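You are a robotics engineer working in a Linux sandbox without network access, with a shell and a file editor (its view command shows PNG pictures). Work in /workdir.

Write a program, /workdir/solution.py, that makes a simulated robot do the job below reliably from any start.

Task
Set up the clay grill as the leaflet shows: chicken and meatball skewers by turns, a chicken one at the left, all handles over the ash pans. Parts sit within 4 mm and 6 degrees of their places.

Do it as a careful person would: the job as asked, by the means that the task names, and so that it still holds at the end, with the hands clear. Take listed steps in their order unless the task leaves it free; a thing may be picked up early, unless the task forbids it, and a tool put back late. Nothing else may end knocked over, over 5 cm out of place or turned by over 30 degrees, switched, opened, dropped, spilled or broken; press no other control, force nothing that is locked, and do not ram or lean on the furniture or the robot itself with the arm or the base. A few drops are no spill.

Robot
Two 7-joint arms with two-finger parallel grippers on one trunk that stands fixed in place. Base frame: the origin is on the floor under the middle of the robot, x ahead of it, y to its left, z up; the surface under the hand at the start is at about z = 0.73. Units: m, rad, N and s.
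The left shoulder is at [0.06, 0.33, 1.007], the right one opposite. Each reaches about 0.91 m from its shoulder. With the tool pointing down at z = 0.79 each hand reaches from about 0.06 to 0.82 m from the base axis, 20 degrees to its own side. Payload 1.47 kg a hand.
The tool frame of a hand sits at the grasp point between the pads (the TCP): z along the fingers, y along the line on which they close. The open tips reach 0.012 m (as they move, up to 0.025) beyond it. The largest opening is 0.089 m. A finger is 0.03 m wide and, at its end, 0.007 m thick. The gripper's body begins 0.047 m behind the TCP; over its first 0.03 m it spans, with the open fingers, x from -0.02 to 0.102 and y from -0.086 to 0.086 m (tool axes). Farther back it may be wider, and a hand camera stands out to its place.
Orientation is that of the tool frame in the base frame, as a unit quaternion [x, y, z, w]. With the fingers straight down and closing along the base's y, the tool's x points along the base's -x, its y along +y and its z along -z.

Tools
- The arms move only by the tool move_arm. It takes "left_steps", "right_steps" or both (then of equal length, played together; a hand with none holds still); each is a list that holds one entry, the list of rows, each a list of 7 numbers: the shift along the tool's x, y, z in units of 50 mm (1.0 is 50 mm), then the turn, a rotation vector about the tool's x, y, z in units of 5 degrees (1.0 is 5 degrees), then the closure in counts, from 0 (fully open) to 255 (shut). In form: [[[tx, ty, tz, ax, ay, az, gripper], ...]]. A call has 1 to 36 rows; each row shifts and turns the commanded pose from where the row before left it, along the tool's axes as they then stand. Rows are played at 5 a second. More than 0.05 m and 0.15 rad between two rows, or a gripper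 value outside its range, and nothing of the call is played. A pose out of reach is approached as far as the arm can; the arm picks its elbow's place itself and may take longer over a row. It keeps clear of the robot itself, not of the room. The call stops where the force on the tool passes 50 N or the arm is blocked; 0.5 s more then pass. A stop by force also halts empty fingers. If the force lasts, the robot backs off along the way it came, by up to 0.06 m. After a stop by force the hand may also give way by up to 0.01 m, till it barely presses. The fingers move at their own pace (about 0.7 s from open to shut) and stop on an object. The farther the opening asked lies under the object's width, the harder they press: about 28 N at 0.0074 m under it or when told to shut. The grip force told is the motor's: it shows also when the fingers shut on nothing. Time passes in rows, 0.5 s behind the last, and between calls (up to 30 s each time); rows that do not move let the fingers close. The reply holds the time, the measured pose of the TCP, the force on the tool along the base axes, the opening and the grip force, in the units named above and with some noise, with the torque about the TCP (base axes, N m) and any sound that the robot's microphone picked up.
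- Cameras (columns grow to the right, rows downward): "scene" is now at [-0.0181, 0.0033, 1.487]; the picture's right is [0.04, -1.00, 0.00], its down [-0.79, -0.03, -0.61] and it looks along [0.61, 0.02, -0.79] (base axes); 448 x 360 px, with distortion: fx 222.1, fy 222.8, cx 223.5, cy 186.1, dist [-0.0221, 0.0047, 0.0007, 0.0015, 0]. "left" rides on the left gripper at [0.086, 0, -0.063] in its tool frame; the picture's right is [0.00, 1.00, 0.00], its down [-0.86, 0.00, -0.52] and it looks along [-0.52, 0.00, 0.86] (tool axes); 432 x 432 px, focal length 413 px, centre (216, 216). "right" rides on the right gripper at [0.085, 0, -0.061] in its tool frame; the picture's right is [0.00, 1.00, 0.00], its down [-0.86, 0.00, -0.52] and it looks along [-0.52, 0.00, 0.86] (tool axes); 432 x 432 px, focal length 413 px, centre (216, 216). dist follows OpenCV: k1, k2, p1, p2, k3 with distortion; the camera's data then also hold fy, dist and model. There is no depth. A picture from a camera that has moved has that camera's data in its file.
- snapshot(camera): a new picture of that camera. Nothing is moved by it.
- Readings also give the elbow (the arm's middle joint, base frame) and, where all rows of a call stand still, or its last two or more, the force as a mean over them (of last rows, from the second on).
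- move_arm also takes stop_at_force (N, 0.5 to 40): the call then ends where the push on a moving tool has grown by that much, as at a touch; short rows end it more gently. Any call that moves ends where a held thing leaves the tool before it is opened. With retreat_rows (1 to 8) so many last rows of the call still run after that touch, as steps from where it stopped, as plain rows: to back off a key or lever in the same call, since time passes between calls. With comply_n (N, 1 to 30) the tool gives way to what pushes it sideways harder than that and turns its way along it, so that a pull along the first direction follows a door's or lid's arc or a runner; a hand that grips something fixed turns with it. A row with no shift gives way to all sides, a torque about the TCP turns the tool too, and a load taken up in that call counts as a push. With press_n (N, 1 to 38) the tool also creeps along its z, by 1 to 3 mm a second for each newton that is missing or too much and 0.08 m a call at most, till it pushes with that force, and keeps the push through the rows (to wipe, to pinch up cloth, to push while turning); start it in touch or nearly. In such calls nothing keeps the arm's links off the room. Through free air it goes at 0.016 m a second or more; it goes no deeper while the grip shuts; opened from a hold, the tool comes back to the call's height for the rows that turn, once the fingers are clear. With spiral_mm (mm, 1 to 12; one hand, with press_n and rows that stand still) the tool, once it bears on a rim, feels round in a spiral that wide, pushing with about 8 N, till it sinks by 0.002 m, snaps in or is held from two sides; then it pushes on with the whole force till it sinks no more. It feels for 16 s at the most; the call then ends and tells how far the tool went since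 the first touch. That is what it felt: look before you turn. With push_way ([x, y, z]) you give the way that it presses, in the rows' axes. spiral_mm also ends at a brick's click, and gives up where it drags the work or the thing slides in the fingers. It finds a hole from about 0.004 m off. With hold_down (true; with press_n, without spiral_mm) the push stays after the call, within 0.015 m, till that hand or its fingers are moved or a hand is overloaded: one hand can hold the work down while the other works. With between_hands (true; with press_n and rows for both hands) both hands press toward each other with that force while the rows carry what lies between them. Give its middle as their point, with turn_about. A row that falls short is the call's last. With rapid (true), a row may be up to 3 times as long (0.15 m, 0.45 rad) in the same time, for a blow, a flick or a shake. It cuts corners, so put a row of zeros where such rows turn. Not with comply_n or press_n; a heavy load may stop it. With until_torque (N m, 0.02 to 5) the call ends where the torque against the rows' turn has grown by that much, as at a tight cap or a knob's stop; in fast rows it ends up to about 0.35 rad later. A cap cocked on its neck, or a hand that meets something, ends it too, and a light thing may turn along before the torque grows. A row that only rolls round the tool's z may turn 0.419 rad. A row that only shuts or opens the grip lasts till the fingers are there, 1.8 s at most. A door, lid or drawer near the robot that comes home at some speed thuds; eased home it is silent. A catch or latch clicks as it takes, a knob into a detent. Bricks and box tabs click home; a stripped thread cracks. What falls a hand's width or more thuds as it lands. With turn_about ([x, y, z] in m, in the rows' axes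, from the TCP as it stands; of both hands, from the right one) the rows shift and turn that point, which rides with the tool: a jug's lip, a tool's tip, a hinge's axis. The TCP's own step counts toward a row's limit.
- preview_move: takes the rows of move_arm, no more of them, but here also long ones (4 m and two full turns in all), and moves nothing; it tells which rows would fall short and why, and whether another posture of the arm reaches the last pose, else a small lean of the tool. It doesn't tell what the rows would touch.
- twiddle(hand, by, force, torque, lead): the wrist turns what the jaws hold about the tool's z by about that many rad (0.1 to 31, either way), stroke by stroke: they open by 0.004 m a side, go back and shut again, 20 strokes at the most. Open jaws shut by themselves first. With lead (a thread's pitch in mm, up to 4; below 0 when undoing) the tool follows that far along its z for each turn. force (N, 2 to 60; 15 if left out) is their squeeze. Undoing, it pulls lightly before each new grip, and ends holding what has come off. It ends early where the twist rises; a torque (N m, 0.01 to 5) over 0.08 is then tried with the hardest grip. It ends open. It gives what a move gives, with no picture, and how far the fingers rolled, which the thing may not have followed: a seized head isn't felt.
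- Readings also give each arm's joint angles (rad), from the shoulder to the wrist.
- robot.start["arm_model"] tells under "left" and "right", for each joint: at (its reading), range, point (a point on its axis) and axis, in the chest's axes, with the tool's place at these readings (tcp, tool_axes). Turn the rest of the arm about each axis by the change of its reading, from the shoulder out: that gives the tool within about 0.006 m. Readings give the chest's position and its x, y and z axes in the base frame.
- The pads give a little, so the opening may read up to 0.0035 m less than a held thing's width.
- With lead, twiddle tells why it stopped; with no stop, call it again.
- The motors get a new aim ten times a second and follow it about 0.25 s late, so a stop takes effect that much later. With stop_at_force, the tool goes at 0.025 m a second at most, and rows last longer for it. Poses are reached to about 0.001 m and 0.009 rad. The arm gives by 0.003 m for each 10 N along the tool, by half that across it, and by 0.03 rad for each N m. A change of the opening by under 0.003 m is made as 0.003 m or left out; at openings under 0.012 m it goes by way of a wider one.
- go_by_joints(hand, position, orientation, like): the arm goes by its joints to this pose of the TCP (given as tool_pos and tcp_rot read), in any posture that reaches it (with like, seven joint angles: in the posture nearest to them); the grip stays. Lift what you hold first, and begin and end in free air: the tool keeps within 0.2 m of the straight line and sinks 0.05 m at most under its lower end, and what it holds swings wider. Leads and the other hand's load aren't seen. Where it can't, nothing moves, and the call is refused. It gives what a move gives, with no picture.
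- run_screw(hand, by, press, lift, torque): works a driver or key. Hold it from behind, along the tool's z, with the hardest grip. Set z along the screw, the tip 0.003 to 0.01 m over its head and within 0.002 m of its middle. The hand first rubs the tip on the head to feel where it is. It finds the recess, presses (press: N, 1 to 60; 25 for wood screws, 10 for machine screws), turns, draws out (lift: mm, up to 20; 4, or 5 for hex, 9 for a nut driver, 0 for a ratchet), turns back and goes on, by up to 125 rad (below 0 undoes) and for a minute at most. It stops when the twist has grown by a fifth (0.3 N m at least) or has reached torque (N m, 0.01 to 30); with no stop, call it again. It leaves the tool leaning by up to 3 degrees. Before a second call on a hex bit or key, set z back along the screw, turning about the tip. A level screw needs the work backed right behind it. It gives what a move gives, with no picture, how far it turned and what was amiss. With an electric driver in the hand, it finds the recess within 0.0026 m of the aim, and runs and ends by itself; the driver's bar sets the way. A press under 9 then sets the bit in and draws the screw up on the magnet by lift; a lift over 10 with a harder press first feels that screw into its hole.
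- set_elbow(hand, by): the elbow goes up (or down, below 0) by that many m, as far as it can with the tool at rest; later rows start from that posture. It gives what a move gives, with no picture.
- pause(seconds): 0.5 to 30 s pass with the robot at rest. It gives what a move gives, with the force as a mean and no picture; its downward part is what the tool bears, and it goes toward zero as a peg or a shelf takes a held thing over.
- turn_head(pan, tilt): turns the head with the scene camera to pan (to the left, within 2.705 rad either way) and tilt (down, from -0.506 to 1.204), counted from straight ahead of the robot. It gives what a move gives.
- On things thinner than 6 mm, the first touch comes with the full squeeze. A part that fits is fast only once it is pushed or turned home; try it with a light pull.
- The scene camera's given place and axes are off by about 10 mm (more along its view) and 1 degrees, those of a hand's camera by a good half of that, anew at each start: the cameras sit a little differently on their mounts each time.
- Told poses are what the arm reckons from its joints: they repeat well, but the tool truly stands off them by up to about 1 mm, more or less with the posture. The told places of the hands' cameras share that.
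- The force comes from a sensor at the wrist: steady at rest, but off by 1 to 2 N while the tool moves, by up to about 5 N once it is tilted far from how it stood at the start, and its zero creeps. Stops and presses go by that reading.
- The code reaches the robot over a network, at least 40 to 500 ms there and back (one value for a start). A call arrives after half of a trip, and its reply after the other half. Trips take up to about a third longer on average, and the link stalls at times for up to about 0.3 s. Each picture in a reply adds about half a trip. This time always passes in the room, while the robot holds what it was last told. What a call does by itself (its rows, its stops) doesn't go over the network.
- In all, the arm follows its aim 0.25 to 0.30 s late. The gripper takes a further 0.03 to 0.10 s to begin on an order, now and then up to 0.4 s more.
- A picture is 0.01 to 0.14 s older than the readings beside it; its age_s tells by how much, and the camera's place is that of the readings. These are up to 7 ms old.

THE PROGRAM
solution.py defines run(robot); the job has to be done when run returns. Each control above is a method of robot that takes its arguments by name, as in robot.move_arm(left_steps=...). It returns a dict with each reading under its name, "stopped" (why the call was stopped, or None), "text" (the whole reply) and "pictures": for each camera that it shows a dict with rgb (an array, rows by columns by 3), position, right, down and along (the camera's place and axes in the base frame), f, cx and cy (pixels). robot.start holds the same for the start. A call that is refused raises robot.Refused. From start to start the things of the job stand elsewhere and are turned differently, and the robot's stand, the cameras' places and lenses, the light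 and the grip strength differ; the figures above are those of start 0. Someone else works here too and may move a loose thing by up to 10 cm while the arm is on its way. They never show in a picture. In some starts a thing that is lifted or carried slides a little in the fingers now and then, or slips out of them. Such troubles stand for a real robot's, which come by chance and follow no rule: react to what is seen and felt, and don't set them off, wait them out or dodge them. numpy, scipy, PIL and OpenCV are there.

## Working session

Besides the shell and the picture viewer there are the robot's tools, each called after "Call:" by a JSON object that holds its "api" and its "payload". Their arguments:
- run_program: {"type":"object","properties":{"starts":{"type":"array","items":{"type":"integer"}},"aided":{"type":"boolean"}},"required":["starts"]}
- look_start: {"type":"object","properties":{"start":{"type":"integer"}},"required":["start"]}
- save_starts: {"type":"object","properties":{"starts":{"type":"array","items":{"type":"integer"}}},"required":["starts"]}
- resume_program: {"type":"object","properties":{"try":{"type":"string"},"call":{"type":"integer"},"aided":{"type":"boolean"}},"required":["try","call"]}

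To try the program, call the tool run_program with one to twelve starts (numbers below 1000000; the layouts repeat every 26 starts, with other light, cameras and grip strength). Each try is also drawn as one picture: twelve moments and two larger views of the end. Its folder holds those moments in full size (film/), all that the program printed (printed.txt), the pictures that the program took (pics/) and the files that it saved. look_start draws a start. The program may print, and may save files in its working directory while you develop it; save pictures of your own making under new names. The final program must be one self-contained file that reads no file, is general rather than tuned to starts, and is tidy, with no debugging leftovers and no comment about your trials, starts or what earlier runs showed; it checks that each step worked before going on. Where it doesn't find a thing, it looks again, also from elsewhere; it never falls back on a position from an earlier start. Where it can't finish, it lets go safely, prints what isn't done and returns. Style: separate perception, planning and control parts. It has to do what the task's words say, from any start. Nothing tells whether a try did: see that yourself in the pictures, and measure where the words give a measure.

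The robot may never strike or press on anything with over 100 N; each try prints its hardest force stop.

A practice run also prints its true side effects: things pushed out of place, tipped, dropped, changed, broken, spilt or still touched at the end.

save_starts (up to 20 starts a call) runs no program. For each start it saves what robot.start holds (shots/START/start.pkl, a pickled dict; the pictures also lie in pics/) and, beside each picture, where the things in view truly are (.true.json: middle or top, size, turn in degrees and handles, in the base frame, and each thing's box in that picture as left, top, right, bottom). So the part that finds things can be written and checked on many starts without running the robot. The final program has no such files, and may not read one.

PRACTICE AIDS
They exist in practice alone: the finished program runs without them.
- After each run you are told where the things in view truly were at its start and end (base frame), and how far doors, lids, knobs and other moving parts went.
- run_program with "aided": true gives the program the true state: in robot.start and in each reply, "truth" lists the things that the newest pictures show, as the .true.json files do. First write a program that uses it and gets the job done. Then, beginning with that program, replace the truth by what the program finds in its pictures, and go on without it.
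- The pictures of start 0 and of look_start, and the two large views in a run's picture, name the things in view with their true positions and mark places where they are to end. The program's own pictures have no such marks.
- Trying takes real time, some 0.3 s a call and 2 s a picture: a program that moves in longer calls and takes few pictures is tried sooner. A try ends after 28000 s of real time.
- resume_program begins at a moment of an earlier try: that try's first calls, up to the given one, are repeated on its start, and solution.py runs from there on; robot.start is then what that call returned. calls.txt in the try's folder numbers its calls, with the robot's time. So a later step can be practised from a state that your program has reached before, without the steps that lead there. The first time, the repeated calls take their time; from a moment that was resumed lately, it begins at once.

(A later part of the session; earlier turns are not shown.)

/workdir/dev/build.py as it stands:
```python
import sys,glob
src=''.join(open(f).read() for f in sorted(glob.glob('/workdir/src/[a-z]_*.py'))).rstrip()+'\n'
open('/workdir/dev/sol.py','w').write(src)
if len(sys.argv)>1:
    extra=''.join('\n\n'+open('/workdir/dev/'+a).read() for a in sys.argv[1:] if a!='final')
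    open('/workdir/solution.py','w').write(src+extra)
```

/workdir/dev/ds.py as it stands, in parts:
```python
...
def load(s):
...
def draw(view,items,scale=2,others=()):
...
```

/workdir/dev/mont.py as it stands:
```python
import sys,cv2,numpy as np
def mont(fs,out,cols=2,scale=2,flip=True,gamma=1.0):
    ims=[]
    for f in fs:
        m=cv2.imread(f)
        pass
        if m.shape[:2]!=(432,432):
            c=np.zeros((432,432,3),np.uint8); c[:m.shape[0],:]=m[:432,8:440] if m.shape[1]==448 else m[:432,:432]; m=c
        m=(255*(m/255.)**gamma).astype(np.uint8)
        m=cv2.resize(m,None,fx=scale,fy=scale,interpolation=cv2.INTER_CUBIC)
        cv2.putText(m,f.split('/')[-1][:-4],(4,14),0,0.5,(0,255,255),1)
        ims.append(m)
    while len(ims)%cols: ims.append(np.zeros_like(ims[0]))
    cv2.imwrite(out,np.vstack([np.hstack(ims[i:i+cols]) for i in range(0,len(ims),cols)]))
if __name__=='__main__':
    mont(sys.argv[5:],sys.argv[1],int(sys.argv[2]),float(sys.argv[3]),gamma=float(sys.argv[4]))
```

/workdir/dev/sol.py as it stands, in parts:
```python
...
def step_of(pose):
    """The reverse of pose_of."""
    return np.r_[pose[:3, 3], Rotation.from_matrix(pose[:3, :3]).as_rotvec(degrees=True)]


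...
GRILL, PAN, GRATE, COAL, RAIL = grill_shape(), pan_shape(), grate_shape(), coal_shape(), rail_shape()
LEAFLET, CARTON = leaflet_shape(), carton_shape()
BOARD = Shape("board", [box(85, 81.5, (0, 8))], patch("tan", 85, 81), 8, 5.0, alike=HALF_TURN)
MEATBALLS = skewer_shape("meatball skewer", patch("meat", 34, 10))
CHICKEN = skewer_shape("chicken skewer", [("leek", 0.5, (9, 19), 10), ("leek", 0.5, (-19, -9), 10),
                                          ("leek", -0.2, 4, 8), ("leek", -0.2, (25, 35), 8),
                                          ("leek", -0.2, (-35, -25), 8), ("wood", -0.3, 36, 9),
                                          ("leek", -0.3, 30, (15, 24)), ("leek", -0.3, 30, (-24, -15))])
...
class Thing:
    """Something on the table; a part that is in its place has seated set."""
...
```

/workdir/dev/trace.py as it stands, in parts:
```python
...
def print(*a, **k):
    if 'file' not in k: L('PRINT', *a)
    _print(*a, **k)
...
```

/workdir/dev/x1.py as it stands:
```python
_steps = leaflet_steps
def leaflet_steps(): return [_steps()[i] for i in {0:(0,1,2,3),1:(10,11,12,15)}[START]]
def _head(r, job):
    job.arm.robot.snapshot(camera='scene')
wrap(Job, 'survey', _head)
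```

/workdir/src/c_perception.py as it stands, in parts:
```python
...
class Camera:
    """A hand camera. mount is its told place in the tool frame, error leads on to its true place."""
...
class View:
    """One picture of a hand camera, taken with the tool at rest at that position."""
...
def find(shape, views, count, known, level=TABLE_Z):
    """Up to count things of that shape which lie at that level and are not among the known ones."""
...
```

```bash
cd /workdir && cat src/e_control.py src/f_job.py
```

```text
# ------------------------------------------------------------------------------------------------
# Control
# ------------------------------------------------------------------------------------------------

ROWS_PER_CALL = 36
REST_JOINTS = [0.2, -0.4, -0.4, 2.2, -0.15, 1.3, -0.25]


class Trouble(Exception):
    """A step went wrong and can be tried anew."""


class GiveUp(Exception):
    """The job cannot be finished."""


def eased(length):
    """Shares of a way that is so many full rows long, starting and ending gently."""
    count = int(np.ceil(length)) + 2
    speed = np.minimum(np.minimum(np.arange(count), np.arange(count)[::-1]) + 0.5, 2)
    return np.cumsum(speed) / speed.sum()


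class Arm:
    """One arm with its hand and camera. aim is the commanded pose, pose the measured one."""

    def __init__(self, robot, side, things):
        self.robot, self.side = robot, side
        self.sign = 1 if side == "left" else -1
        start = robot.start
        self._read(start)
        self.aim, self.asked = self.pose, self.opening
        self.camera = Camera(start["pictures"][side], self.pose)
        shoulder = np.array(start["arm_model"][side]["point"][0]) @ start["chest axes"] + start["chest position"]
        self.planner = Planner(shoulder * 1000, things)
        self.rest = shift(380, self.sign * 420, 1040) @ POINT_DOWN
        self.load = self.load_pose = self.load_width = None

    def _read(self, reply):
        self.pose = shift(*np.array(reply[f"{self.side}_tool_pos"]) * 1000)
        self.pose[:3, :3] = Rotation.from_quat(reply[f"{self.side}_tcp_rot"]).as_matrix()
        self.opening = reply[f"{self.side}_gripper_width"] * 1000
        self.force = np.array(reply[f"{self.side}_ft_force"])
        self.joints = np.array(reply[f"{self.side}_joint angles"])

    def play(self, poses, **options):
        """Moves through the poses, one a row; returns why the arm stopped early, or None."""
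        closure = float(np.clip(255 * (1 - self.asked / FULL_OPENING), 0, 255))
        for first in range(0, len(poses), ROWS_PER_CALL):
            rows = []
            for pose in poses[first:first + ROWS_PER_CALL]:
                rows.append([*map(float, step_of(inv(self.aim) @ pose) / [50, 50, 50, 5, 5, 5]), closure])
                self.aim = pose
            reply = self.robot.move_arm(**{f"{self.side}_steps": [rows]}, **options)
            self._read(reply)
            if reply["stopped"]:
                self.aim = self.pose
            if self.load and self.opening < self.load_width - 7:
                self.load = None
                raise Trouble("it slipped out of the fingers")
            if reply["stopped"]:
                return reply["stopped"]
        return None

    def glide(self, corners, pace=1.0):
        """Moves through free air, straight from corner to corner."""
        calls, last = [[]], self.aim
        for corner in corners:
            length = way_length(last, corner, 42 * pace, 6.5 * pace)
            if length > 0.002:
                poses = self.planner.line(last, corner, eased(length))
                if calls[-1] and len(calls[-1]) + len(poses) > ROWS_PER_CALL:
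                    calls.append([])
                calls[-1] += poses
                last = corner
        for poses in calls:
            stop = self.play(poses)
            if stop:
                raise Trouble(f"the arm was stopped: {stop}")

    def travel(self, goal):
        opening = self.load_width if self.load else max(self.opening, self.asked)
        self.glide(self.planner.route(self.aim, goal, opening, self.load, self.load_pose), 0.8 if self.load else 1.0)

    def feel(self, goal, force, step):
        """Moves straight to the goal in rows of that length, unless it meets that force on the way."""
        count = int(np.ceil(way_length(self.aim, goal, step, 1.0)))
        return self.play([between(self.aim, goal, (i + 1) / count) for i in range(count)], stop_at_force=force)

    def trim(self, goal, tolerance):
        """Corrects the commanded pose until the measured one is at the goal."""
        for _ in range(4):
            if way_length(self.pose, goal, tolerance, 0.2) < 1:
                break
            self.aim = self.pose
            self.play([goal, goal])

    def grip(self, opening):
        self.asked = opening
        self.play([self.aim])

    def settle(self):
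        self._read(self.robot.pause(seconds=0.5))
        if way_length(self.pose, self.aim, 3, 1) > 1:
            self.aim = self.pose

    def look(self):
        self.settle()
        picture = self.robot.snapshot(camera=self.side)["pictures"][self.side]
        return View(picture, self.camera, self.pose[:3, 3], self.opening)

    def take_rest_posture(self):
        """Turns the wrist so that the camera is on the far side, where the joints have most room."""
        self._read(self.robot.go_by_joints(hand=self.side, position=(self.rest[:3, 3] / 1000).tolist(),
                                           orientation=[1, 0, 0, 0], like=REST_JOINTS))
        self.aim = self.rest
        self.settle()

    def park(self):
        if way_length(self.aim, self.rest, 10, 3) > 1:
            self.asked = FULL_OPENING
            self.travel(self.rest)
            if np.abs(self.joints - REST_JOINTS).max() > 0.5:
                self.take_rest_posture()


# ------------------------------------------------------------------------------------------------
# The job
# ------------------------------------------------------------------------------------------------

INVENTORY = ((BOARD, 2), (PAN, 2), (GRATE, 2), (COAL, 6), (RAIL, 2), (CHICKEN, 3), (MEATBALLS, 3))
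SURVEY_SPOTS = (((500, 420), (800, 420), (790, 130), (500, 130)),
                ((420, 540), (660, 560), (850, 520), (840, 280), (650, 280), (640, 20), (420, 20), (420, 280)))
SURVEY_HEIGHT = 420.0
CAMERA_PLUMB = 31.0
GOOD_MATCH = 0.5


class Job:
    def __init__(self, robot):
        self.things = []
        self.arms = [Arm(robot, side, self.things) for side in ("left", "right")]
        self.arm = None
        self.grill = None
        self.survey_views = []
        self.pending = leaflet_steps()

    # ---- looking round

    def call(self, arm):
        """Makes that arm the working one; the other goes out of the way."""
        if arm is not self.arm:
            if self.arm:
                self.arm.park()
            self.arm = arm
            if self.grill and arm.camera.calibrated:
                self.inspect()

    def look_at(self, point, distances, stances):
        arm = self.arm
        tool = arm.planner.viewpoint(arm.camera, np.array(point), distances, stances, max(arm.asked, arm.opening))
        if tool is None:
            return None
        arm.travel(tool)
        return arm.look()

    def sweep(self, arm, spots):
        self.call(arm)
        arm.asked = FULL_OPENING
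        views = [self.look_at([x, y, TABLE_Z], (SURVEY_HEIGHT, SURVEY_HEIGHT + 50), [(0, -CAMERA_PLUMB, 0), (0, -45, 0)])
                 for x, y in spots]
        return [view for view in views if view]

    def survey(self, spots):
        for arm in self.arms:
            self.survey_views += self.sweep(arm, [(x, arm.sign * y) for x, y in spots])

    def take_stock(self):
        for arm in self.arms:
            arm.take_rest_posture()
        for spots in SURVEY_SPOTS:
            self.survey(spots)
            if not self.grill:
                self.set_up_cameras()
            if self.grill and self.find_parts():
                return
        missing = [shape.name for shape, count in INVENTORY[1:] if self.count(shape) < count] if self.grill else ["grill"]
        raise GiveUp(f"cannot find every {', '.join(missing)}")

    def count(self, shape):
        return sum(thing.shape is shape for thing in self.things)

    def set_up_cameras(self):
        """Finds the grill and the tall things near it, and learns from it where the cameras truly sit."""
        grills = find(GRILL, self.survey_views, 1, [])
        if not grills:
            return
        self.grill = grills[0]
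        self.things.append(self.grill)
        self.things += find(LEAFLET, self.survey_views, 1, self.things)
        for arm in self.arms[::-1]:
            self.call(arm)
            point = carry(self.grill.pose, UP * 100)
            views = []
            for distance in (240, 280):
                poses = [(distance + 60, (0, -40, 0)), (distance, arm.planner.leaning(point, 15, 80)),
                         (distance, arm.planner.leaning(point, 12, 0)), (distance, arm.planner.leaning(point, 15, -80))]
                views += filter(None, (self.look_at(point, (d, d + 30), [stance]) for d, stance in poses))
                fit = calibrate(arm.camera, views, self.grill.pose)
                if fit and fit.match > GOOD_MATCH:
                    self.grill.pose = fit.pose
                    break
            else:
                raise GiveUp(f"the {arm.side} camera does not make out the grill")
        del self.things[1:]
        for shape in (LEAFLET, CARTON):
            self.things += find(shape, self.survey_views, 1, self.things)

    def find_parts(self):
        for shape, count in INVENTORY:
            for level in self.levels(shape):
                if self.count(shape) < count:
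                    self.things += find(shape, self.survey_views, count - self.count(shape), self.things, level)
        return all(self.count(shape) == count for shape, count in INVENTORY[1:])

    @staticmethod
    def levels(shape):
        board = TABLE_Z + BOARD.solid.high[2]
        return (board, TABLE_Z) if shape in SKEWERS else (TABLE_Z, board)

    def around(self, thing, radius=350):
        return [t for t in self.things if t is not thing and norm(t.middle - thing.middle) < radius]

    def move_grill(self, pose):
        change = pose @ inv(self.grill.pose)
        for thing in self.things:
            if thing.seated or thing is self.grill:
                thing.pose = change @ thing.pose

    def inspect(self):
        """Looks at the whole grill and takes its place anew, as this arm reckons it."""
        self.arm.asked = FULL_OPENING
        for spread in ((2, 2, 0, 0, 0, 0.4), (40, 40, 0, 0, 0, 8)):
            stances = [stance_of(self.grill.pose @ turn(y=-tilt) @ POINT_DOWN)[3:] for tilt in (48, 40)]
            view = self.look_at(carry(self.grill.pose, np.array([-22, 0, 100])), (330, 370), stances)
            if view:
                fit = locate(GRILL, self.grill.pose, [view], spread, [t for t in self.things if t.seated])
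                if fit.match > GOOD_MATCH:
                    self.move_grill(fit.pose)
                    return view
        raise GiveUp("the grill is not where it was")

    def confirm(self, part, pickup):
        """A close look at the part before it is taken; false if it is not where it was."""
        tool = part.pose @ pickup.approach
        yaw = stance_of(tool)[5]
        stances = [stance_of(tool)[3:], *(self.arm.planner.leaning(part.middle, lean, yaw) for lean in (15, 30))]
        stances += [self.arm.planner.leaning(part.middle, lean, self.arm.planner.bearing(part.middle)) for lean in (31, 45, 20)]
        distance = float(np.clip(2.4 * part.shape.radius, 190, 250))
        self.arm.asked = max(pickup.opening, 60)
        view = self.look_at(part.middle, (distance, distance + 40, distance + 90), stances)
        if view is None:
            return True
        fit = locate(part.shape, part.pose, [view], (3, 3, 0, 0, 0, 2), self.around(part))
        if fit.match > GOOD_MATCH:
            part.pose = fit.pose
        return fit.match > GOOD_MATCH

    def seek(self, part, near):
        """Finds a part again that is not where it was thought to be, first round that point."""
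        self.things.remove(part)
        arm = min(self.arms, key=lambda a: norm(a.planner.shoulder - near) - 150 * (a is self.arm))
        searches = [(arm, [(min(near[0], 820), near[1])])]
        for spots in SURVEY_SPOTS:
            searches += [(a, [(x, a.sign * y) for x, y in spots]) for a in sorted(self.arms, key=lambda a: a is not arm)]
        views = []
        for looker, spots in searches:
            views += self.sweep(looker, spots)
            for level in self.levels(part.shape) if views else ():
                found = find(part.shape, views, 1, self.things, level)
                if found:
                    part.pose = found[0].pose
                    self.things.append(part)
                    return
        raise GiveUp(f"a {part.shape.name} is lost")

    # ---- handling

    def placed(self, seat):
        return Seat(seat.shape, self.grill.pose @ seat.pose, seat.entry, seat.hover)

    def is_table(self, spot):
        return abs(spot[1]) < 560

    def plan(self, part, seat, arms):
        """The arm and the transfer that bring the part to its seat, or else nearer to it."""
        planners = [arm.planner for arm in self.arms]
        for direct in (True, False):
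            options = [(arm, arm.planner.transfer(part, seat) if direct else
                        arm.planner.staging(part, seat, self.is_table, planners)) for arm in arms]
            options = [(arm, transfer, direct) for arm, transfer in options if transfer]
            if options:
                return min(options, key=lambda option: option[1].cost - 0.7 * (option[0] is self.arm))
        return None

    def pick(self, part, pickup):
        arm = self.arm
        tool = part.pose @ pickup.approach
        above = shift(z=40) @ tool
        arm.asked = pickup.opening
        arm.travel(above)
        arm.feel(shift(z=4) @ tool, 5, 5)
        if way_length(arm.pose, tool, 7, 3) > 1:
            arm.glide([above])
            raise Trouble("the fingers met something on the way down")
        arm.feel(shift(*(arm.aim - arm.pose)[:3, 3]) @ tool, 5, 2)
        arm.grip(0)
        if not -5 < arm.opening - pickup.width < pickup.opening - pickup.width - 6:
            arm.grip(pickup.opening)
            arm.glide([above])
            raise Trouble("the fingers did not get hold of it")
        arm.load, arm.load_pose, arm.load_width = part, inv(pickup.hold), arm.opening
        arm.glide([above], 0.3)

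    def look_in_hand(self, part):
        """Finds how the part lies in the fingers; returns the view."""
        arm = self.arm
        view = arm.look()
        for spread in ((3, 0.5, 2, 0.3, 3, 0.3), (8, 0.5, 8, 0.3, 12, 0.3)):
            fit = locate(part.shape, view.tool @ arm.load_pose, [view], spread, frame=view.tool @ shift(z=15))
            if fit.match > GOOD_MATCH:
                arm.load_pose = inv(view.tool) @ fit.pose
                break
        part.pose = view.tool @ arm.load_pose
        return view

    def put(self, part, goal):
        arm = self.arm
        arm.travel(goal.pose @ shift(*goal.hover) @ inv(arm.load_pose))
        self.look_in_hand(part)
        home = goal.pose @ inv(arm.load_pose)
        way = goal.pose[:3, :3] @ goal.entry
        entry = shift(*way) @ home
        arm.glide([entry], 0.4)
        arm.trim(entry, 0.4)
        for _ in range(3):
            left = (arm.pose - home)[:3, 3] @ way / norm(way)
            if left > 8:
                arm.feel(shift(*way / norm(way) * 4) @ home, 6, 2 if norm(way) < 20 else 4)
            left = (arm.pose - home)[:3, 3] @ way / norm(way)
            if left < 8:
                arm.feel(shift(*way / norm(way) * -0.7) @ home, 4, 1)
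                break
        part.pose = arm.pose @ arm.load_pose
        opening, arm.load = arm.load_width + RELEASE_PLAY + 1, None
        arm.grip(opening)
        arm.glide([shift(*goal.pose[:3, :3] @ goal.hover / norm(goal.hover) * max(30, min(norm(goal.hover), 62))) @ arm.aim], 0.4)

    def check(self, part, seat):
        """Looks whether the part sits in its place."""
        view = self.inspect()
        goal = min((self.grill.pose @ seat.pose @ same for same in part.shape.alike), key=lambda p: norm(p - part.pose))
        fit = locate(part.shape, goal, [view], (3, 3, 2, 1.5, 1.5, 2), self.around(part))
        part.pose = fit.pose
        off = step_of(inv(goal @ shift(*part.shape.middle)) @ fit.pose @ shift(*part.shape.middle))
        REPORT(part, fit, off)
        return True

    def install(self, seat):
        loose = [thing for thing in self.things if thing.shape is seat.shape and not thing.seated]
        side = seat.pose[1, 3] if abs(seat.pose[1, 3]) > 1 and seat.shape not in SKEWERS else 0
        part = min(loose, key=lambda t: -np.sign(side) * t.middle[1] if side else -abs(t.middle[1] - self.grill.middle[1]))
        for _ in range(8):
            try:
                choice = self.plan(part, self.placed(seat), self.arms)
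                if choice is None:
                    raise GiveUp(f"no way to take hold of a {part.shape.name}")
                self.call(choice[0])
                if not self.confirm(part, choice[1].pickup):
                    raise Trouble("it is not where it was")
                _, transfer, direct = self.plan(part, self.placed(seat), [self.arm]) or choice
                self.pick(part, transfer.pickup)
                self.put(part, transfer.goal)
                if direct and self.check(part, seat):
                    part.seated = True
                    return
            except Trouble as trouble:
                print(f"{part.shape.name}: {trouble}")
                self.seek(part, self.arm.pose[:3, 3])
        raise GiveUp(f"a {part.shape.name} does not go into its place")

    def run(self):
        try:
            self.take_stock()
            while self.pending:
                self.install(self.pending[0][1])
                self.pending.pop(0)
        except GiveUp as reason:
            print(f"Stopped: {reason}. Not done: {', '.join(name for name, _ in self.pending)}.")
        self.arm.park()


def REPORT(*a):
    pass


def run(robot):
    Job(robot).run()
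```

```bash
cd /workdir/dev && sed -i 's/def _head(r, job):/def _head(r, job, *a):/' x1.py && python3 build.py trace.py x1.py
```

```text
(no output)
```

Call:
{"api": "run_program", "payload": {"starts": [0,1], "aided": true}}

```text
start 0: the program ran to its end; ended at 172 s after 107 calls; force stops 0; side effects: none; picture: runs/008_start0/film.png
truly, at the start (base frame, m): clay grill middle [0.624, 0.066, 0.787], turned -92.0 degrees; ash pan middle [0.572, 0.506, 0.742], turned -111.0 degrees; fire grate middle [0.763, 0.502, 0.74], turned -96.0 degrees; charcoal stick middle [0.754, 0.285, 0.744], turned -94.0 degrees; charcoal stick middle [0.782, 0.4, 0.744], turned -93.0 degrees; skewer rail middle [0.419, 0.172, 0.741], turned -107.0 degrees; ash pan middle [0.568, -0.422, 0.742], turned -95.0 degrees; fire grate middle [0.786, -0.372, 0.74], turned -77.0 degrees; charcoal stick middle [0.754, -0.199, 0.744], turned -63.0 degrees; charcoal stick middle [0.888, -0.212, 0.744], turned -105.0 degrees; skewer rail middle [0.478, -0.121, 0.741], turned -91.0 degrees; chicken skewer middle [0.614, 0.376, 0.748], turned -90.0 degrees; meatball skewer middle [0.605, -0.152, 0.748], turned -85.0 degrees; chicken skewer middle [0.614, 0.322, 0.748], turned -90.0 degrees; meatball skewer middle [0.61, -0.205, 0.748], turned -85.0 degrees; chicken skewer middle [0.614, 0.268, 0.748], turned -90.0 degrees
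truly, at the end (base frame, m): clay grill middle [0.624, 0.066, 0.787], turned -92.0 degrees; ash pan middle [0.572, 0.506, 0.742], turned -111.0 degrees; fire grate middle [0.763, 0.502, 0.74], turned -96.0 degrees; charcoal stick middle [0.754, 0.285, 0.744], turned -94.0 degrees; charcoal stick middle [0.782, 0.4, 0.744], turned -93.0 degrees; skewer rail middle [0.419, 0.172, 0.741], turned -107.0 degrees; ash pan middle [0.568, -0.422, 0.742], turned -95.0 degrees; fire grate middle [0.786, -0.372, 0.74], turned -77.0 degrees; charcoal stick middle [0.754, -0.199, 0.744], turned -63.0 degrees; charcoal stick middle [0.888, -0.212, 0.744], turned -105.0 degrees; skewer rail middle [0.478, -0.121, 0.741], turned -91.0 degrees; chicken skewer middle [0.614, 0.376, 0.748], turned -90.0 degrees; meatball skewer middle [0.605, -0.152, 0.748], turned -85.0 degrees; chicken skewer middle [0.614, 0.322, 0.748], turned -90.0 degrees; meatball skewer middle [0.61, -0.205, 0.748], turned -85.0 degrees; chicken skewer middle [0.614, 0.268, 0.748], turned -90.0 degrees
Stopped: cannot find every meatball skewer. Not done: left ash pan, right ash pan, right fire grate, left fire grate.
sim 172s calls 107 views 31 wall 286s

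start 1: the program ran to its end; ended at 163 s after 103 calls; force stops 0; side effects: none; picture: runs/008_start1/film.png
truly, at the start (base frame, m): clay grill middle [0.609, 0.04, 0.787], turned -94.0 degrees; ash pan middle [0.487, 0.495, 0.742], turned -99.0 degrees; fire grate middle [0.768, 0.505, 0.74], turned -67.0 degrees; charcoal stick middle [0.77, 0.313, 0.744], turned -99.0 degrees; charcoal stick middle [0.775, 0.371, 0.744], turned -84.0 degrees; skewer rail middle [0.382, 0.138, 0.741], turned -102.0 degrees; ash pan middle [0.503, -0.394, 0.742], turned -80.0 degrees; fire grate middle [0.808, -0.374, 0.74], turned -68.0 degrees; charcoal stick middle [0.765, -0.084, 0.744], turned -104.0 degrees; charcoal stick middle [0.842, -0.187, 0.744], turned -113.0 degrees; charcoal stick middle [0.767, -0.238, 0.744], turned -95.0 degrees; skewer rail middle [0.47, -0.009, 0.741], turned -99.0 degrees; chicken skewer middle [0.615, 0.379, 0.748], turned -87.0 degrees; meatball skewer middle [0.62, -0.168, 0.748], turned -86.0 degrees; chicken skewer middle [0.617, 0.326, 0.748], turned -87.0 degrees; meatball skewer middle [0.624, -0.222, 0.748], turned -86.0 degrees
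truly, at the end (base frame, m): clay grill middle [0.609, 0.04, 0.787], turned -94.0 degrees; ash pan middle [0.487, 0.495, 0.742], turned -99.0 degrees; fire grate middle [0.768, 0.505, 0.74], turned -67.0 degrees; charcoal stick middle [0.77, 0.313, 0.744], turned -99.0 degrees; charcoal stick middle [0.775, 0.371, 0.744], turned -84.0 degrees; skewer rail middle [0.382, 0.138, 0.741], turned -102.0 degrees; ash pan middle [0.503, -0.394, 0.742], turned -80.0 degrees; fire grate middle [0.808, -0.374, 0.74], turned -68.0 degrees; charcoal stick middle [0.842, -0.187, 0.744], turned -113.0 degrees; charcoal stick middle [0.767, -0.238, 0.744], turned -95.0 degrees; skewer rail middle [0.47, -0.009, 0.741], turned -99.0 degrees; chicken skewer middle [0.615, 0.379, 0.748], turned -87.0 degrees; meatball skewer middle [0.62, -0.168, 0.748], turned -86.0 degrees; chicken skewer middle [0.617, 0.326, 0.748], turned -87.0 degrees; meatball skewer middle [0.624, -0.222, 0.748], turned -86.0 degrees; chicken skewer middle [0.62, 0.272, 0.748], turned -87.0 degrees
Stopped: cannot find every meatball skewer. Not done: rear rail, front rail, chicken skewer in notch 1, meatball skewer in notch 2.
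sim 163s calls 103 views 29 wall 266s
```

```bash
cd /workdir && grep -v " mv " runs/008_start0/log.txt | cut -c1-200 | head -70; cat dev/ds.py dev/t4.py
```

```text
[  1    3.5]     go_by_joints 
[  3    8.1]     go_by_joints 
[  7   12.5]   view 1 l [ 459.7   419.5  1052.     -0.16  -30.74   -0.05] aimerr [ 0.11 -0.11  0.13] J [ 0.14 -0.66 -0.37  2.55 -0.17  0.7  -0.11]
[ 10   16.8]   view 2 l [ 759.2   419.5  1051.1     0.18  -30.97    0.2 ] aimerr [-0.39 -0.11 -0.77] J [ 0.21  0.44 -0.45  1.46  0.38  0.76 -0.36]
[ 13   20.6]   view 3 l [ 749.2   129.1  1052.2     0.16  -30.97    0.19] aimerr [-0.39 -0.51  0.33] J [ 0.69  0.52 -0.5   1.37  0.11  0.79  0.26]
[ 16   24.5]   view 4 l [ 459.6   129.1  1051.9     0.17  -30.96    0.2 ] aimerr [ 0.01 -0.51  0.03] J [ 1.   -0.47 -0.37  2.37 -0.65  0.85  0.99]
[ 18   29.2]     go_by_joints 
[ 22   33.5]   view 5 r [ 460.4  -419.6  1055.4     0.13  -30.79   -0.01] aimerr [ 0.13 -0.03  0.39] J [ 0.15 -0.66 -0.37  2.54 -0.18  0.7  -0.1 ]
[ 25   37.6]   view 6 r [ 760.1  -419.2  1054.6     0.17  -31.05   -0.04] aimerr [-0.17  0.37 -0.41] J [ 0.21  0.44 -0.45  1.45  0.39  0.77 -0.36]
[ 28   41.6]   view 7 r [ 750.2  -129.2  1054.9     0.18  -31.07   -0.04] aimerr [-0.07  0.37 -0.11] J [ 0.69  0.52 -0.49  1.36  0.11  0.79  0.26]
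[ 31   45.5]   view 8 r [ 460.2  -129.9  1054.6     0.22  -31.05   -0.06] aimerr [-0.07 -0.33 -0.41] J [ 0.99 -0.47 -0.36  2.37 -0.64  0.85  0.97]
[ 35   51.0]   view 9 r [ 553.6    69.5  1025.8    -0.1   -39.91   -0.  ] aimerr [-0.15 -0.   -0.43] J [ 1.02  0.22 -0.24  1.81 -0.68  0.71  1.23]
[ 38   56.3]   view 10 r [600.2   87.2  977.3    8.84 -12.47  79.77] aimerr [-0.47  0.54 -0.11] J [ 0.59  0.54  0.09  1.36 -0.07  0.98 -0.69]
[ 41   61.4]   view 11 r [640.7   52.   979.4    7.14  -9.82  -0.18] aimerr [0.31 0.36 0.7 ] J [ 0.66  0.65 -0.13  1.16  0.1   1.13  0.54]
[ 44   66.5]   view 12 r [602.4    9.1  966.1    8.72 -12.14 -79.82] aimerr [-0.01  0.8   0.42] J [ 0.89  0.42 -0.41  1.61  0.23  0.9   1.8 ]
[ 44   66.5] calibrated [ -0.11  -0.97 -17.13  -0.13  -0.08   0.14] (array([624.88,  65.74, 729.77,   0.  ,   0.  ,  -2.13]), np.float64(0.9321522804372409))
[ 48   75.7]   view 13 l [ 553.1    65.1  1023.3     0.21  -39.71    0.04] aimerr [-0.01 -0.18  0.51] J [ 0.13 -0.07  0.42  2.18 -0.69  0.52  1.09]
[ 51   80.8]   view 14 l [599.3  118.3  965.4   -6.39 -13.71  79.94] aimerr [ 0.48 -0.34  0.29] J [ 0.07  0.19  0.32  1.9  -0.06  0.79  1.8 ]
[ 54   85.8]   view 15 l [635.4   77.5  977.1   -5.05 -10.79   0.03] aimerr [-0.   -0.62  0.6 ] J [ 0.03  0.41  0.47  1.58 -0.21  0.99  0.54]
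[ 57   90.9]   view 16 l [596.8   43.5  973.6   -6.23 -13.79 -79.65] aimerr [-0.1  -0.59  0.5 ] J [-0.11  0.34  0.69  1.75 -0.31  0.88 -0.7 ]
[ 57   90.9] calibrated [ 3.17  1.21  1.12 -0.02  0.04 -0.21] (array([624.29,  66.06, 729.75,   0.  ,   0.  ,  -2.26]), np.float64(0.9088364654138344))
[ 60  105.3]   view 17 l [ 380.8   542.1  1053.3     0.18  -30.95    0.01] aimerr [-0.19 -0.99  0.31] J [-0.64 -0.65 -0.09  2.53  0.38  0.88 -0.92]
[ 63  109.2]   view 18 l [ 621.1   562.6  1053.1     0.18  -30.94   -0.  ] aimerr [ 0.11 -0.49  0.11] J [-0.5   0.09  0.05  1.87  0.34  0.71 -0.66]
[ 66  112.7]   view 19 l [ 811.3   522.4  1053.4     0.16  -30.96    0.03] aimerr [ 0.31 -0.69  0.41] J [-0.31  0.75  0.04  0.92  0.14  0.95 -0.34]
[ 69  116.5]   view 20 l [ 801.1   282.1  1053.      0.16  -30.96    0.  ] aimerr [ 0.11 -0.99  0.01] J [ 0.08  0.56 -0.02  1.24 -0.04  0.8   0.09]
[ 72  120.0]   view 21 l [ 611.1   282.4  1053.3     0.18  -30.94    0.03] aimerr [ 0.11 -0.69  0.31] J [ 0.11 -0.11 -0.01  2.13 -0.09  0.59  0.16]
[ 75  124.3]   view 22 l [ 381.3    22.1  1053.2     0.15  -30.94    0.01] aimerr [ 0.31 -0.99  0.21] J [ 0.23 -0.47  0.61  2.32 -0.18  0.84  0.93]
[ 78  128.2]   view 23 l [ 380.9   282.   1053.3     0.14  -30.94   -0.01] aimerr [-0.09 -1.09  0.31] J [ 0.25 -0.99 -0.03  2.74 -0.18  0.87  0.3 ]
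[ 82  135.6]   view 24 r [ 500.3    70.8  1026.2    -1.76  -47.99   -2.26] aimerr [ 0.08  0.11 -0.15] J [ 0.79  0.1   0.13  1.98 -1.03  0.8   1.61]
[ 85  141.2]   view 25 r [ 380.9  -540.2  1038.     -0.06  -31.06   -0.06] aimerr [0.66 0.12 0.12] J [ 0.5  -1.22 -0.9   2.52 -0.85  1.09  0.03]
[ 88  144.9]   view 26 r [ 621.2  -559.7  1038.4    -0.08  -31.05   -0.07] aimerr [0.96 0.62 0.52] J [ 1.41 -0.79 -1.52  1.86 -0.86  0.86  0.11]
[ 91  148.7]   view 27 r [ 810.7  -519.8  1038.5    -0.09  -31.05   -0.08] aimerr [0.46 0.52 0.62] J [ 2.35 -1.01 -1.96  0.94 -0.94  1.08  0.06]
[ 94  152.4]   view 28 r [ 800.7  -279.6  1038.     -0.05  -31.08   -0.04] aimerr [0.46 0.72 0.12] J [ 2.55 -0.87 -1.98  1.22 -1.05  1.03  0.54]
[ 97  155.8]   view 29 r [ 610.5  -279.8  1038.5    -0.05  -31.08   -0.05] aimerr [0.26 0.52 0.62] J [ 1.6  -0.54 -1.31  2.1  -0.92  0.81  0.72]
[100  160.2]   view 30 r [ 379.7   -20.   1037.5    -0.01  -31.07   -0.05] aimerr [-0.54  0.32 -0.38] J [ 1.6  -0.41 -0.55  2.3  -0.81  1.06  1.42]
[103  164.0]   view 31 r [ 380.5  -279.5  1038.2    -0.03  -31.07   -0.06] aimerr [0.26 0.82 0.32] J [ 1.19 -1.28 -0.59  2.69 -1.    1.34  0.98]
[104  164.0] PRINT Stopped: cannot find every meatball skewer. Not done: left ash pan, right ash pan, right fire grate, left fire grate.
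[106  170.7]     go_by_joints 
import json,cv2,pickle,time,numpy as np
import sol
from sol import *
np.set_printoptions(precision=2,suppress=True,linewidth=200)
def pic(base):
    j=json.load(open(base+'.json')); j['rgb']=cv2.imread(base+'.png')[:,:,::-1].copy(); return j
def toolpose(r,side):
    T=shift(*np.array(r[side+'_tool_pos'])*1000); T[:3,:3]=Rotation.from_quat(r[side+'_tcp_rot']).as_matrix(); return T
def load(s):
    st=pickle.load(open(f'/workdir/shots/{s}/start.pkl','rb'))
    cams={a:Camera(st['pictures'][a],toolpose(st,a)) for a in('left','right')}
    V={};truth={}
    for a in cams:
        for n in 's0 s1 s2 s3 c0 c1 c2 c3'.split():
            p=pic(f'/workdir/runs/006_start{s}/v_{a}_{n}'); V[a,n]=View(p,cams[a],np.array(p['tool'][0])*1e3,88.8)
            for t in p['truth']: truth[tuple(t['centre'])]=t
    return cams,V,list(truth.values())
def draw(view,items,scale=2,others=()):
    m=cv2.resize((255*(view.image[:,:,::-1]/255.).clip(0,1)**0.75).astype(np.uint8),None,fx=scale,fy=scale,interpolation=cv2.INTER_CUBIC)
    for shape,pose in items:
        pts,n=view.outline(shape,pose,others)
        if not len(pts): continue
        px=view.project(carry(pose,pts)); miss,st=view.nearest_edges(px,n,1.5)
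        for q,e,s in zip(px,miss,st):
            cv2.circle(m,tuple(np.round(((q+.5)*scale-.5)*16).astype(int)),int(9*scale),(0,255,0) if abs(e)<1.2 and s>FAINT_EDGE else (0,0,255),-1,cv2.LINE_AA,4)
    return m

OFF={'ash pan':50.5,'chicken skewer':-14,'meatball skewer':-14}
def terr(thing,truth):
    c=carry(thing.pose,np.array([OFF.get(thing.shape.name,0),0,0]))
    ts=[t for t in truth if t['name'].endswith(thing.shape.name)]
    if not ts: return None
    t=min(ts,key=lambda t:norm(np.array(t['centre'][:2])*1e3-c[:2]))
    per=360/len(thing.shape.alike)
    return np.r_[c[:2]-np.array(t['centre'][:2])*1e3,(yaw_of(thing.pose)-t['yaw']-90+per/2)%per-per/2]
from ds import *
import sys
for s in map(int,sys.argv[1:]):
    cams,V,truth=load(s); t0=time.time()
    S=[v for (a,n),v in V.items() if n[0]=='s']
    g=find(GRILL,S,1,[])[0]
    if abs(yaw_of(g.pose))>90: g.pose=g.pose@turn(z=180)
    for a in cams: r=calibrate(cams[a],[V[a,f'c{i}'] for i in range(4)],g.pose)
    g.pose=r.pose; known=[g]; print('START',s,terr(g,truth))
    for sh,n,lv in ((LEAFLET,1,730),(CARTON,1,730),(BOARD,2,730),(PAN,2,730),(GRATE,2,730),(COAL,6,730),(RAIL,2,730),(CHICKEN,3,738),(MEATBALLS,3,738)):
        L=[]
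        sol.DEBUG=lambda sh,x,y,yaw,sc,f:L.append(f'{sc:.2f}/{f.match:.2f}')
        F=find(sh,S,n,known,lv); known+=F
        E=[terr(t,truth) for t in F]
        print(f'  {sh.name[:8]:8s} {len(F)}/{n}',np.abs(E).max(0) if E and E[0] is not None else [step_of(t.pose)[[0,1,5]].round() for t in F],' '.join(L))
    print('  t',time.time()-t0)
    ims=[draw(v,[(t.shape,t.pose) for t in known],1) for v in S]
    cv2.imwrite(f'../tmp/s{s}.png',np.vstack([np.hstack(ims[:4]),np.hstack(ims[4:])]))
    pickle.dump([(t.shape.name,t.pose) for t in known],open(f'world{s}.pkl','wb'))
```

```bash
cd /workdir && python3 dev/mont.py /tmp/m.png 4 0.8 1 runs/008_start0/v00[1-8].png runs/008_start0/v009.png runs/008_start0/v01[0-6].png
```

```text
(no output)
```

View /tmp/m.png

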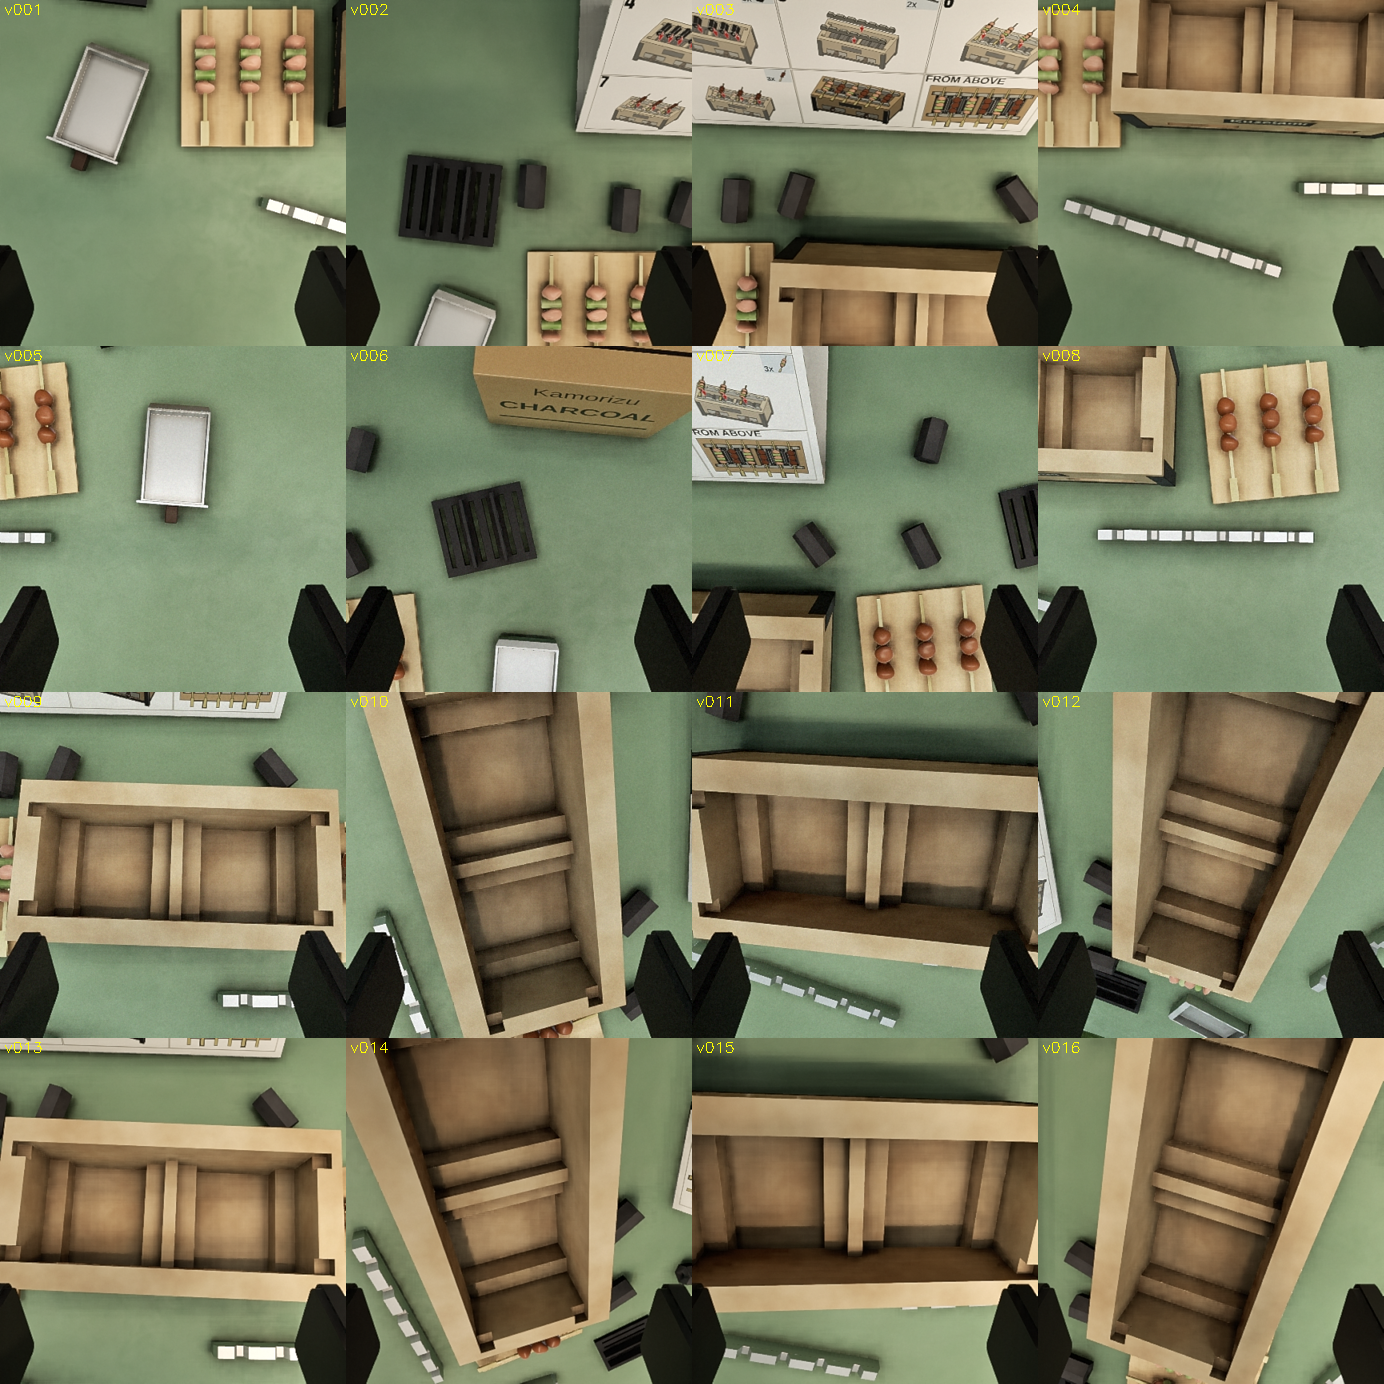

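```bash
cd /workdir/dev && cat > rp.py <<'EOF'
# helpers for traced runs
from ds import *
import glob
SH={s.name:s for s in (GRILL,PAN,GRATE,COAL,RAIL,LEAFLET,CARTON,BOARD,MEATBALLS,CHICKEN)}
def rd(run,i): return pickle.load(open(f'/workdir/runs/{run}/v{i:03d}.pkl','rb'))
def cams_of(run):
    cams={}
    for f in sorted(glob.glob(f'/workdir/runs/{run}/v*.pkl'))[:45]:
        d=pickle.load(open(f,'rb')); c=Camera.__new__(Camera); c.mount,c.error,c.calibrated=d['mount'],d['error'],True; cams[d['side']]=c
    return cams
def view(run,i,cams=None):
    d=rd(run,i); p=d['pic']; p['rgb']=cv2.imread(f'/workdir/runs/{run}/v{i:03d}.png')[:,:,::-1].copy()
    if cams: c=cams[d['side']]
    else:
        c=Camera.__new__(Camera); c.mount,c.error,c.calibrated=d['mount'],d['error'],True
    v=View(p,c,d['pos'],d['opening']); v.d=d; v.id=i
    return v
def things(d): return [Thing(SH[t[0]],*t[1:]) for t in d]
def label(m,s):
    cv2.putText(m,s,(4,16),cv2.FONT_HERSHEY_SIMPLEX,0.55,(0,255,255),1,cv2.LINE_AA); return m
def sheet(ims,cols,out='/tmp/m.png'):
    while len(ims)%cols: ims.append(np.zeros_like(ims[0]))
    cv2.imwrite(out,np.vstack([np.hstack(ims[i:i+cols]) for i in range(0,len(ims),cols)]))
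if __name__=='__main__':
    import sys
    run,cols,scale=sys.argv[1],int(sys.argv[2]),float(sys.argv[3]); ims=[]
    for i in map(int,sys.argv[4:]):
        v=view(run,i); f=v.d['fits']
        last={}
        for q in f: last[q['shape']]=q
        m=None
        for q in last.values():
            if m is not None: v.image_keep=v.image
            mm=draw(v,[(SH[q['shape']],q['pose'])],scale,things(q['others']))
            if m is None: m=mm; base=draw(v,[],scale)
            else: ch=(mm!=base).any(2); m[ch]=mm[ch]
        if m is None: m=draw(v,[],scale)
        ims.append(label(m,f'v{i} '+' '.join(k[:7] for k in last)))
    sheet(ims,cols)
EOF
cat > t8.py <<'EOF'
from rp import *
import sys
run=sys.argv[1]; cams=cams_of(run)
S=[view(run,i,cams) for i in range(1,9)]
K=things(rd(run,17)['things'])
for t in K: print(t.shape.name,step_of(t.pose)[[0,1,2,5]])
sol.DEBUG=lambda sh,x,y,yaw,sc,f:print(x,y,yaw,f'{sc:.2f}/{f.match:.2f}')
print(find(MEATBALLS,S,3,[t for t in K if t.shape is not MEATBALLS],738))
EOF
python3 t8.py 008_start0
```

```text
grill [624.29  66.06 729.75  -2.26]
leaflet [843.37 135.56 730.    -1.88]
carton [ 511.34 -103.08  730.      5.34]
board [614.73 323.55 730.     0.06]
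board [614.72 303.32 730.    -0.23]
ash pan [ 518.66 -417.88  730.     -4.97]
ash pan [525.16 523.71 730.   -20.67]
fire grate [ 786.13 -373.07  730.     12.62]
fire grate [762.79 502.15 730.    -6.39]
charcoal stick [756.96 -62.72 730.    36.52]
charcoal stick [ 888.84 -212.69  730.    -15.58]
charcoal stick [760.09 210.49 730.   -18.55]
charcoal stick [781.71 400.69 730.    -3.23]
charcoal stick [ 755.37 -199.62  730.     27.01]
charcoal stick [753.71 285.32 730.    -4.13]
skewer rail [ 478.17 -121.53  730.     -0.96]
skewer rail [419.16 171.89 730.   -17.37]
chicken skewer [627.04 268.35 738.    -0.03]
chicken skewer [626.86 322.35 738.     0.09]
chicken skewer [627.63 376.64 738.    -0.1 ]
[]
```

```bash
cd /workdir/dev && cat > t8.py <<'EOF'
from rp import *
import sys
for run in sys.argv[1:]:
    cams=cams_of(run)
    S=[view(run,i,cams) for i in range(1,9)]
    K=things(rd(run,17)['things'])[:2]
    sol.DEBUG=lambda sh,x,y,yaw,sc,f:print(sh.name,x,y,yaw,f'{sc:.2f}/{f.match:.2f}/{f.points}',step_of(f.pose)[[0,1,5]])
    find(CARTON,S,1,K); find(BOARD,S,2,K)
EOF
python3 t8.py 008_start0 008_start1; ls ../runs/008_start0/pics | grep scene
```

```text
carton 531.0 408.0 0.0 0.92/0.47/276 [531.01 409.39  -0.56]
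carton 519.0 -120.0 5.0 0.91/0.35/301 [ 511.34 -103.08    5.34]
carton 534.0 432.0 -2.5 0.86/0.47/276 [531.19 409.52  -0.67]
carton 507.0 -141.0 12.5 0.83/0.42/321 [ 513.85 -131.29    5.43]
board 615.0 324.0 -0.06139653450610183 0.81/0.81/423 [614.73 323.55   0.06]
board 612.0 -207.0 5.741094011654795 0.74/0.78/488 [ 611.43 -204.93    5.3 ]
board 615.0 351.0 -0.06139653450610183 0.58/0.57/456 [614.81 344.69  -0.16]
board 615.0 -231.0 5.741094011654795 0.56/0.78/488 [ 611.44 -204.99    5.3 ]
board 609.0 -174.0 5.741094011654795 0.54/0.58/381 [ 608.32 -171.69    5.29]
carton 537.0 -138.0 2.5 0.91/0.38/245 [ 533.97 -125.27    4.17]
carton 531.0 408.0 2.5 0.90/0.33/318 [522.59 408.16   2.  ]
carton 534.0 432.0 0.0 0.84/0.28/333 [519.03 438.37   3.78]
carton 540.0 -114.0 0.0 0.83/0.25/252 [ 541.   -117.      0.86]
board 618.0 327.0 2.8398487385743465 0.79/0.83/521 [618.68 325.88   2.87]
board 624.0 -222.0 2.8398487385743465 0.76/0.78/505 [ 625.64 -222.37    4.05]
board 627.0 -249.0 2.8398487385743465 0.57/0.77/505 [ 625.64 -222.43    4.08]
board 624.0 -192.0 2.8398487385743465 0.55/0.56/459 [ 623.87 -197.44    4.03]
board 621.0 303.0 2.8398487385743465 0.55/0.83/521 [618.68 325.84   2.88]
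000_scene.json
000_scene.png
039_scene.json
039_scene.png
127_scene.json
127_scene.png
```

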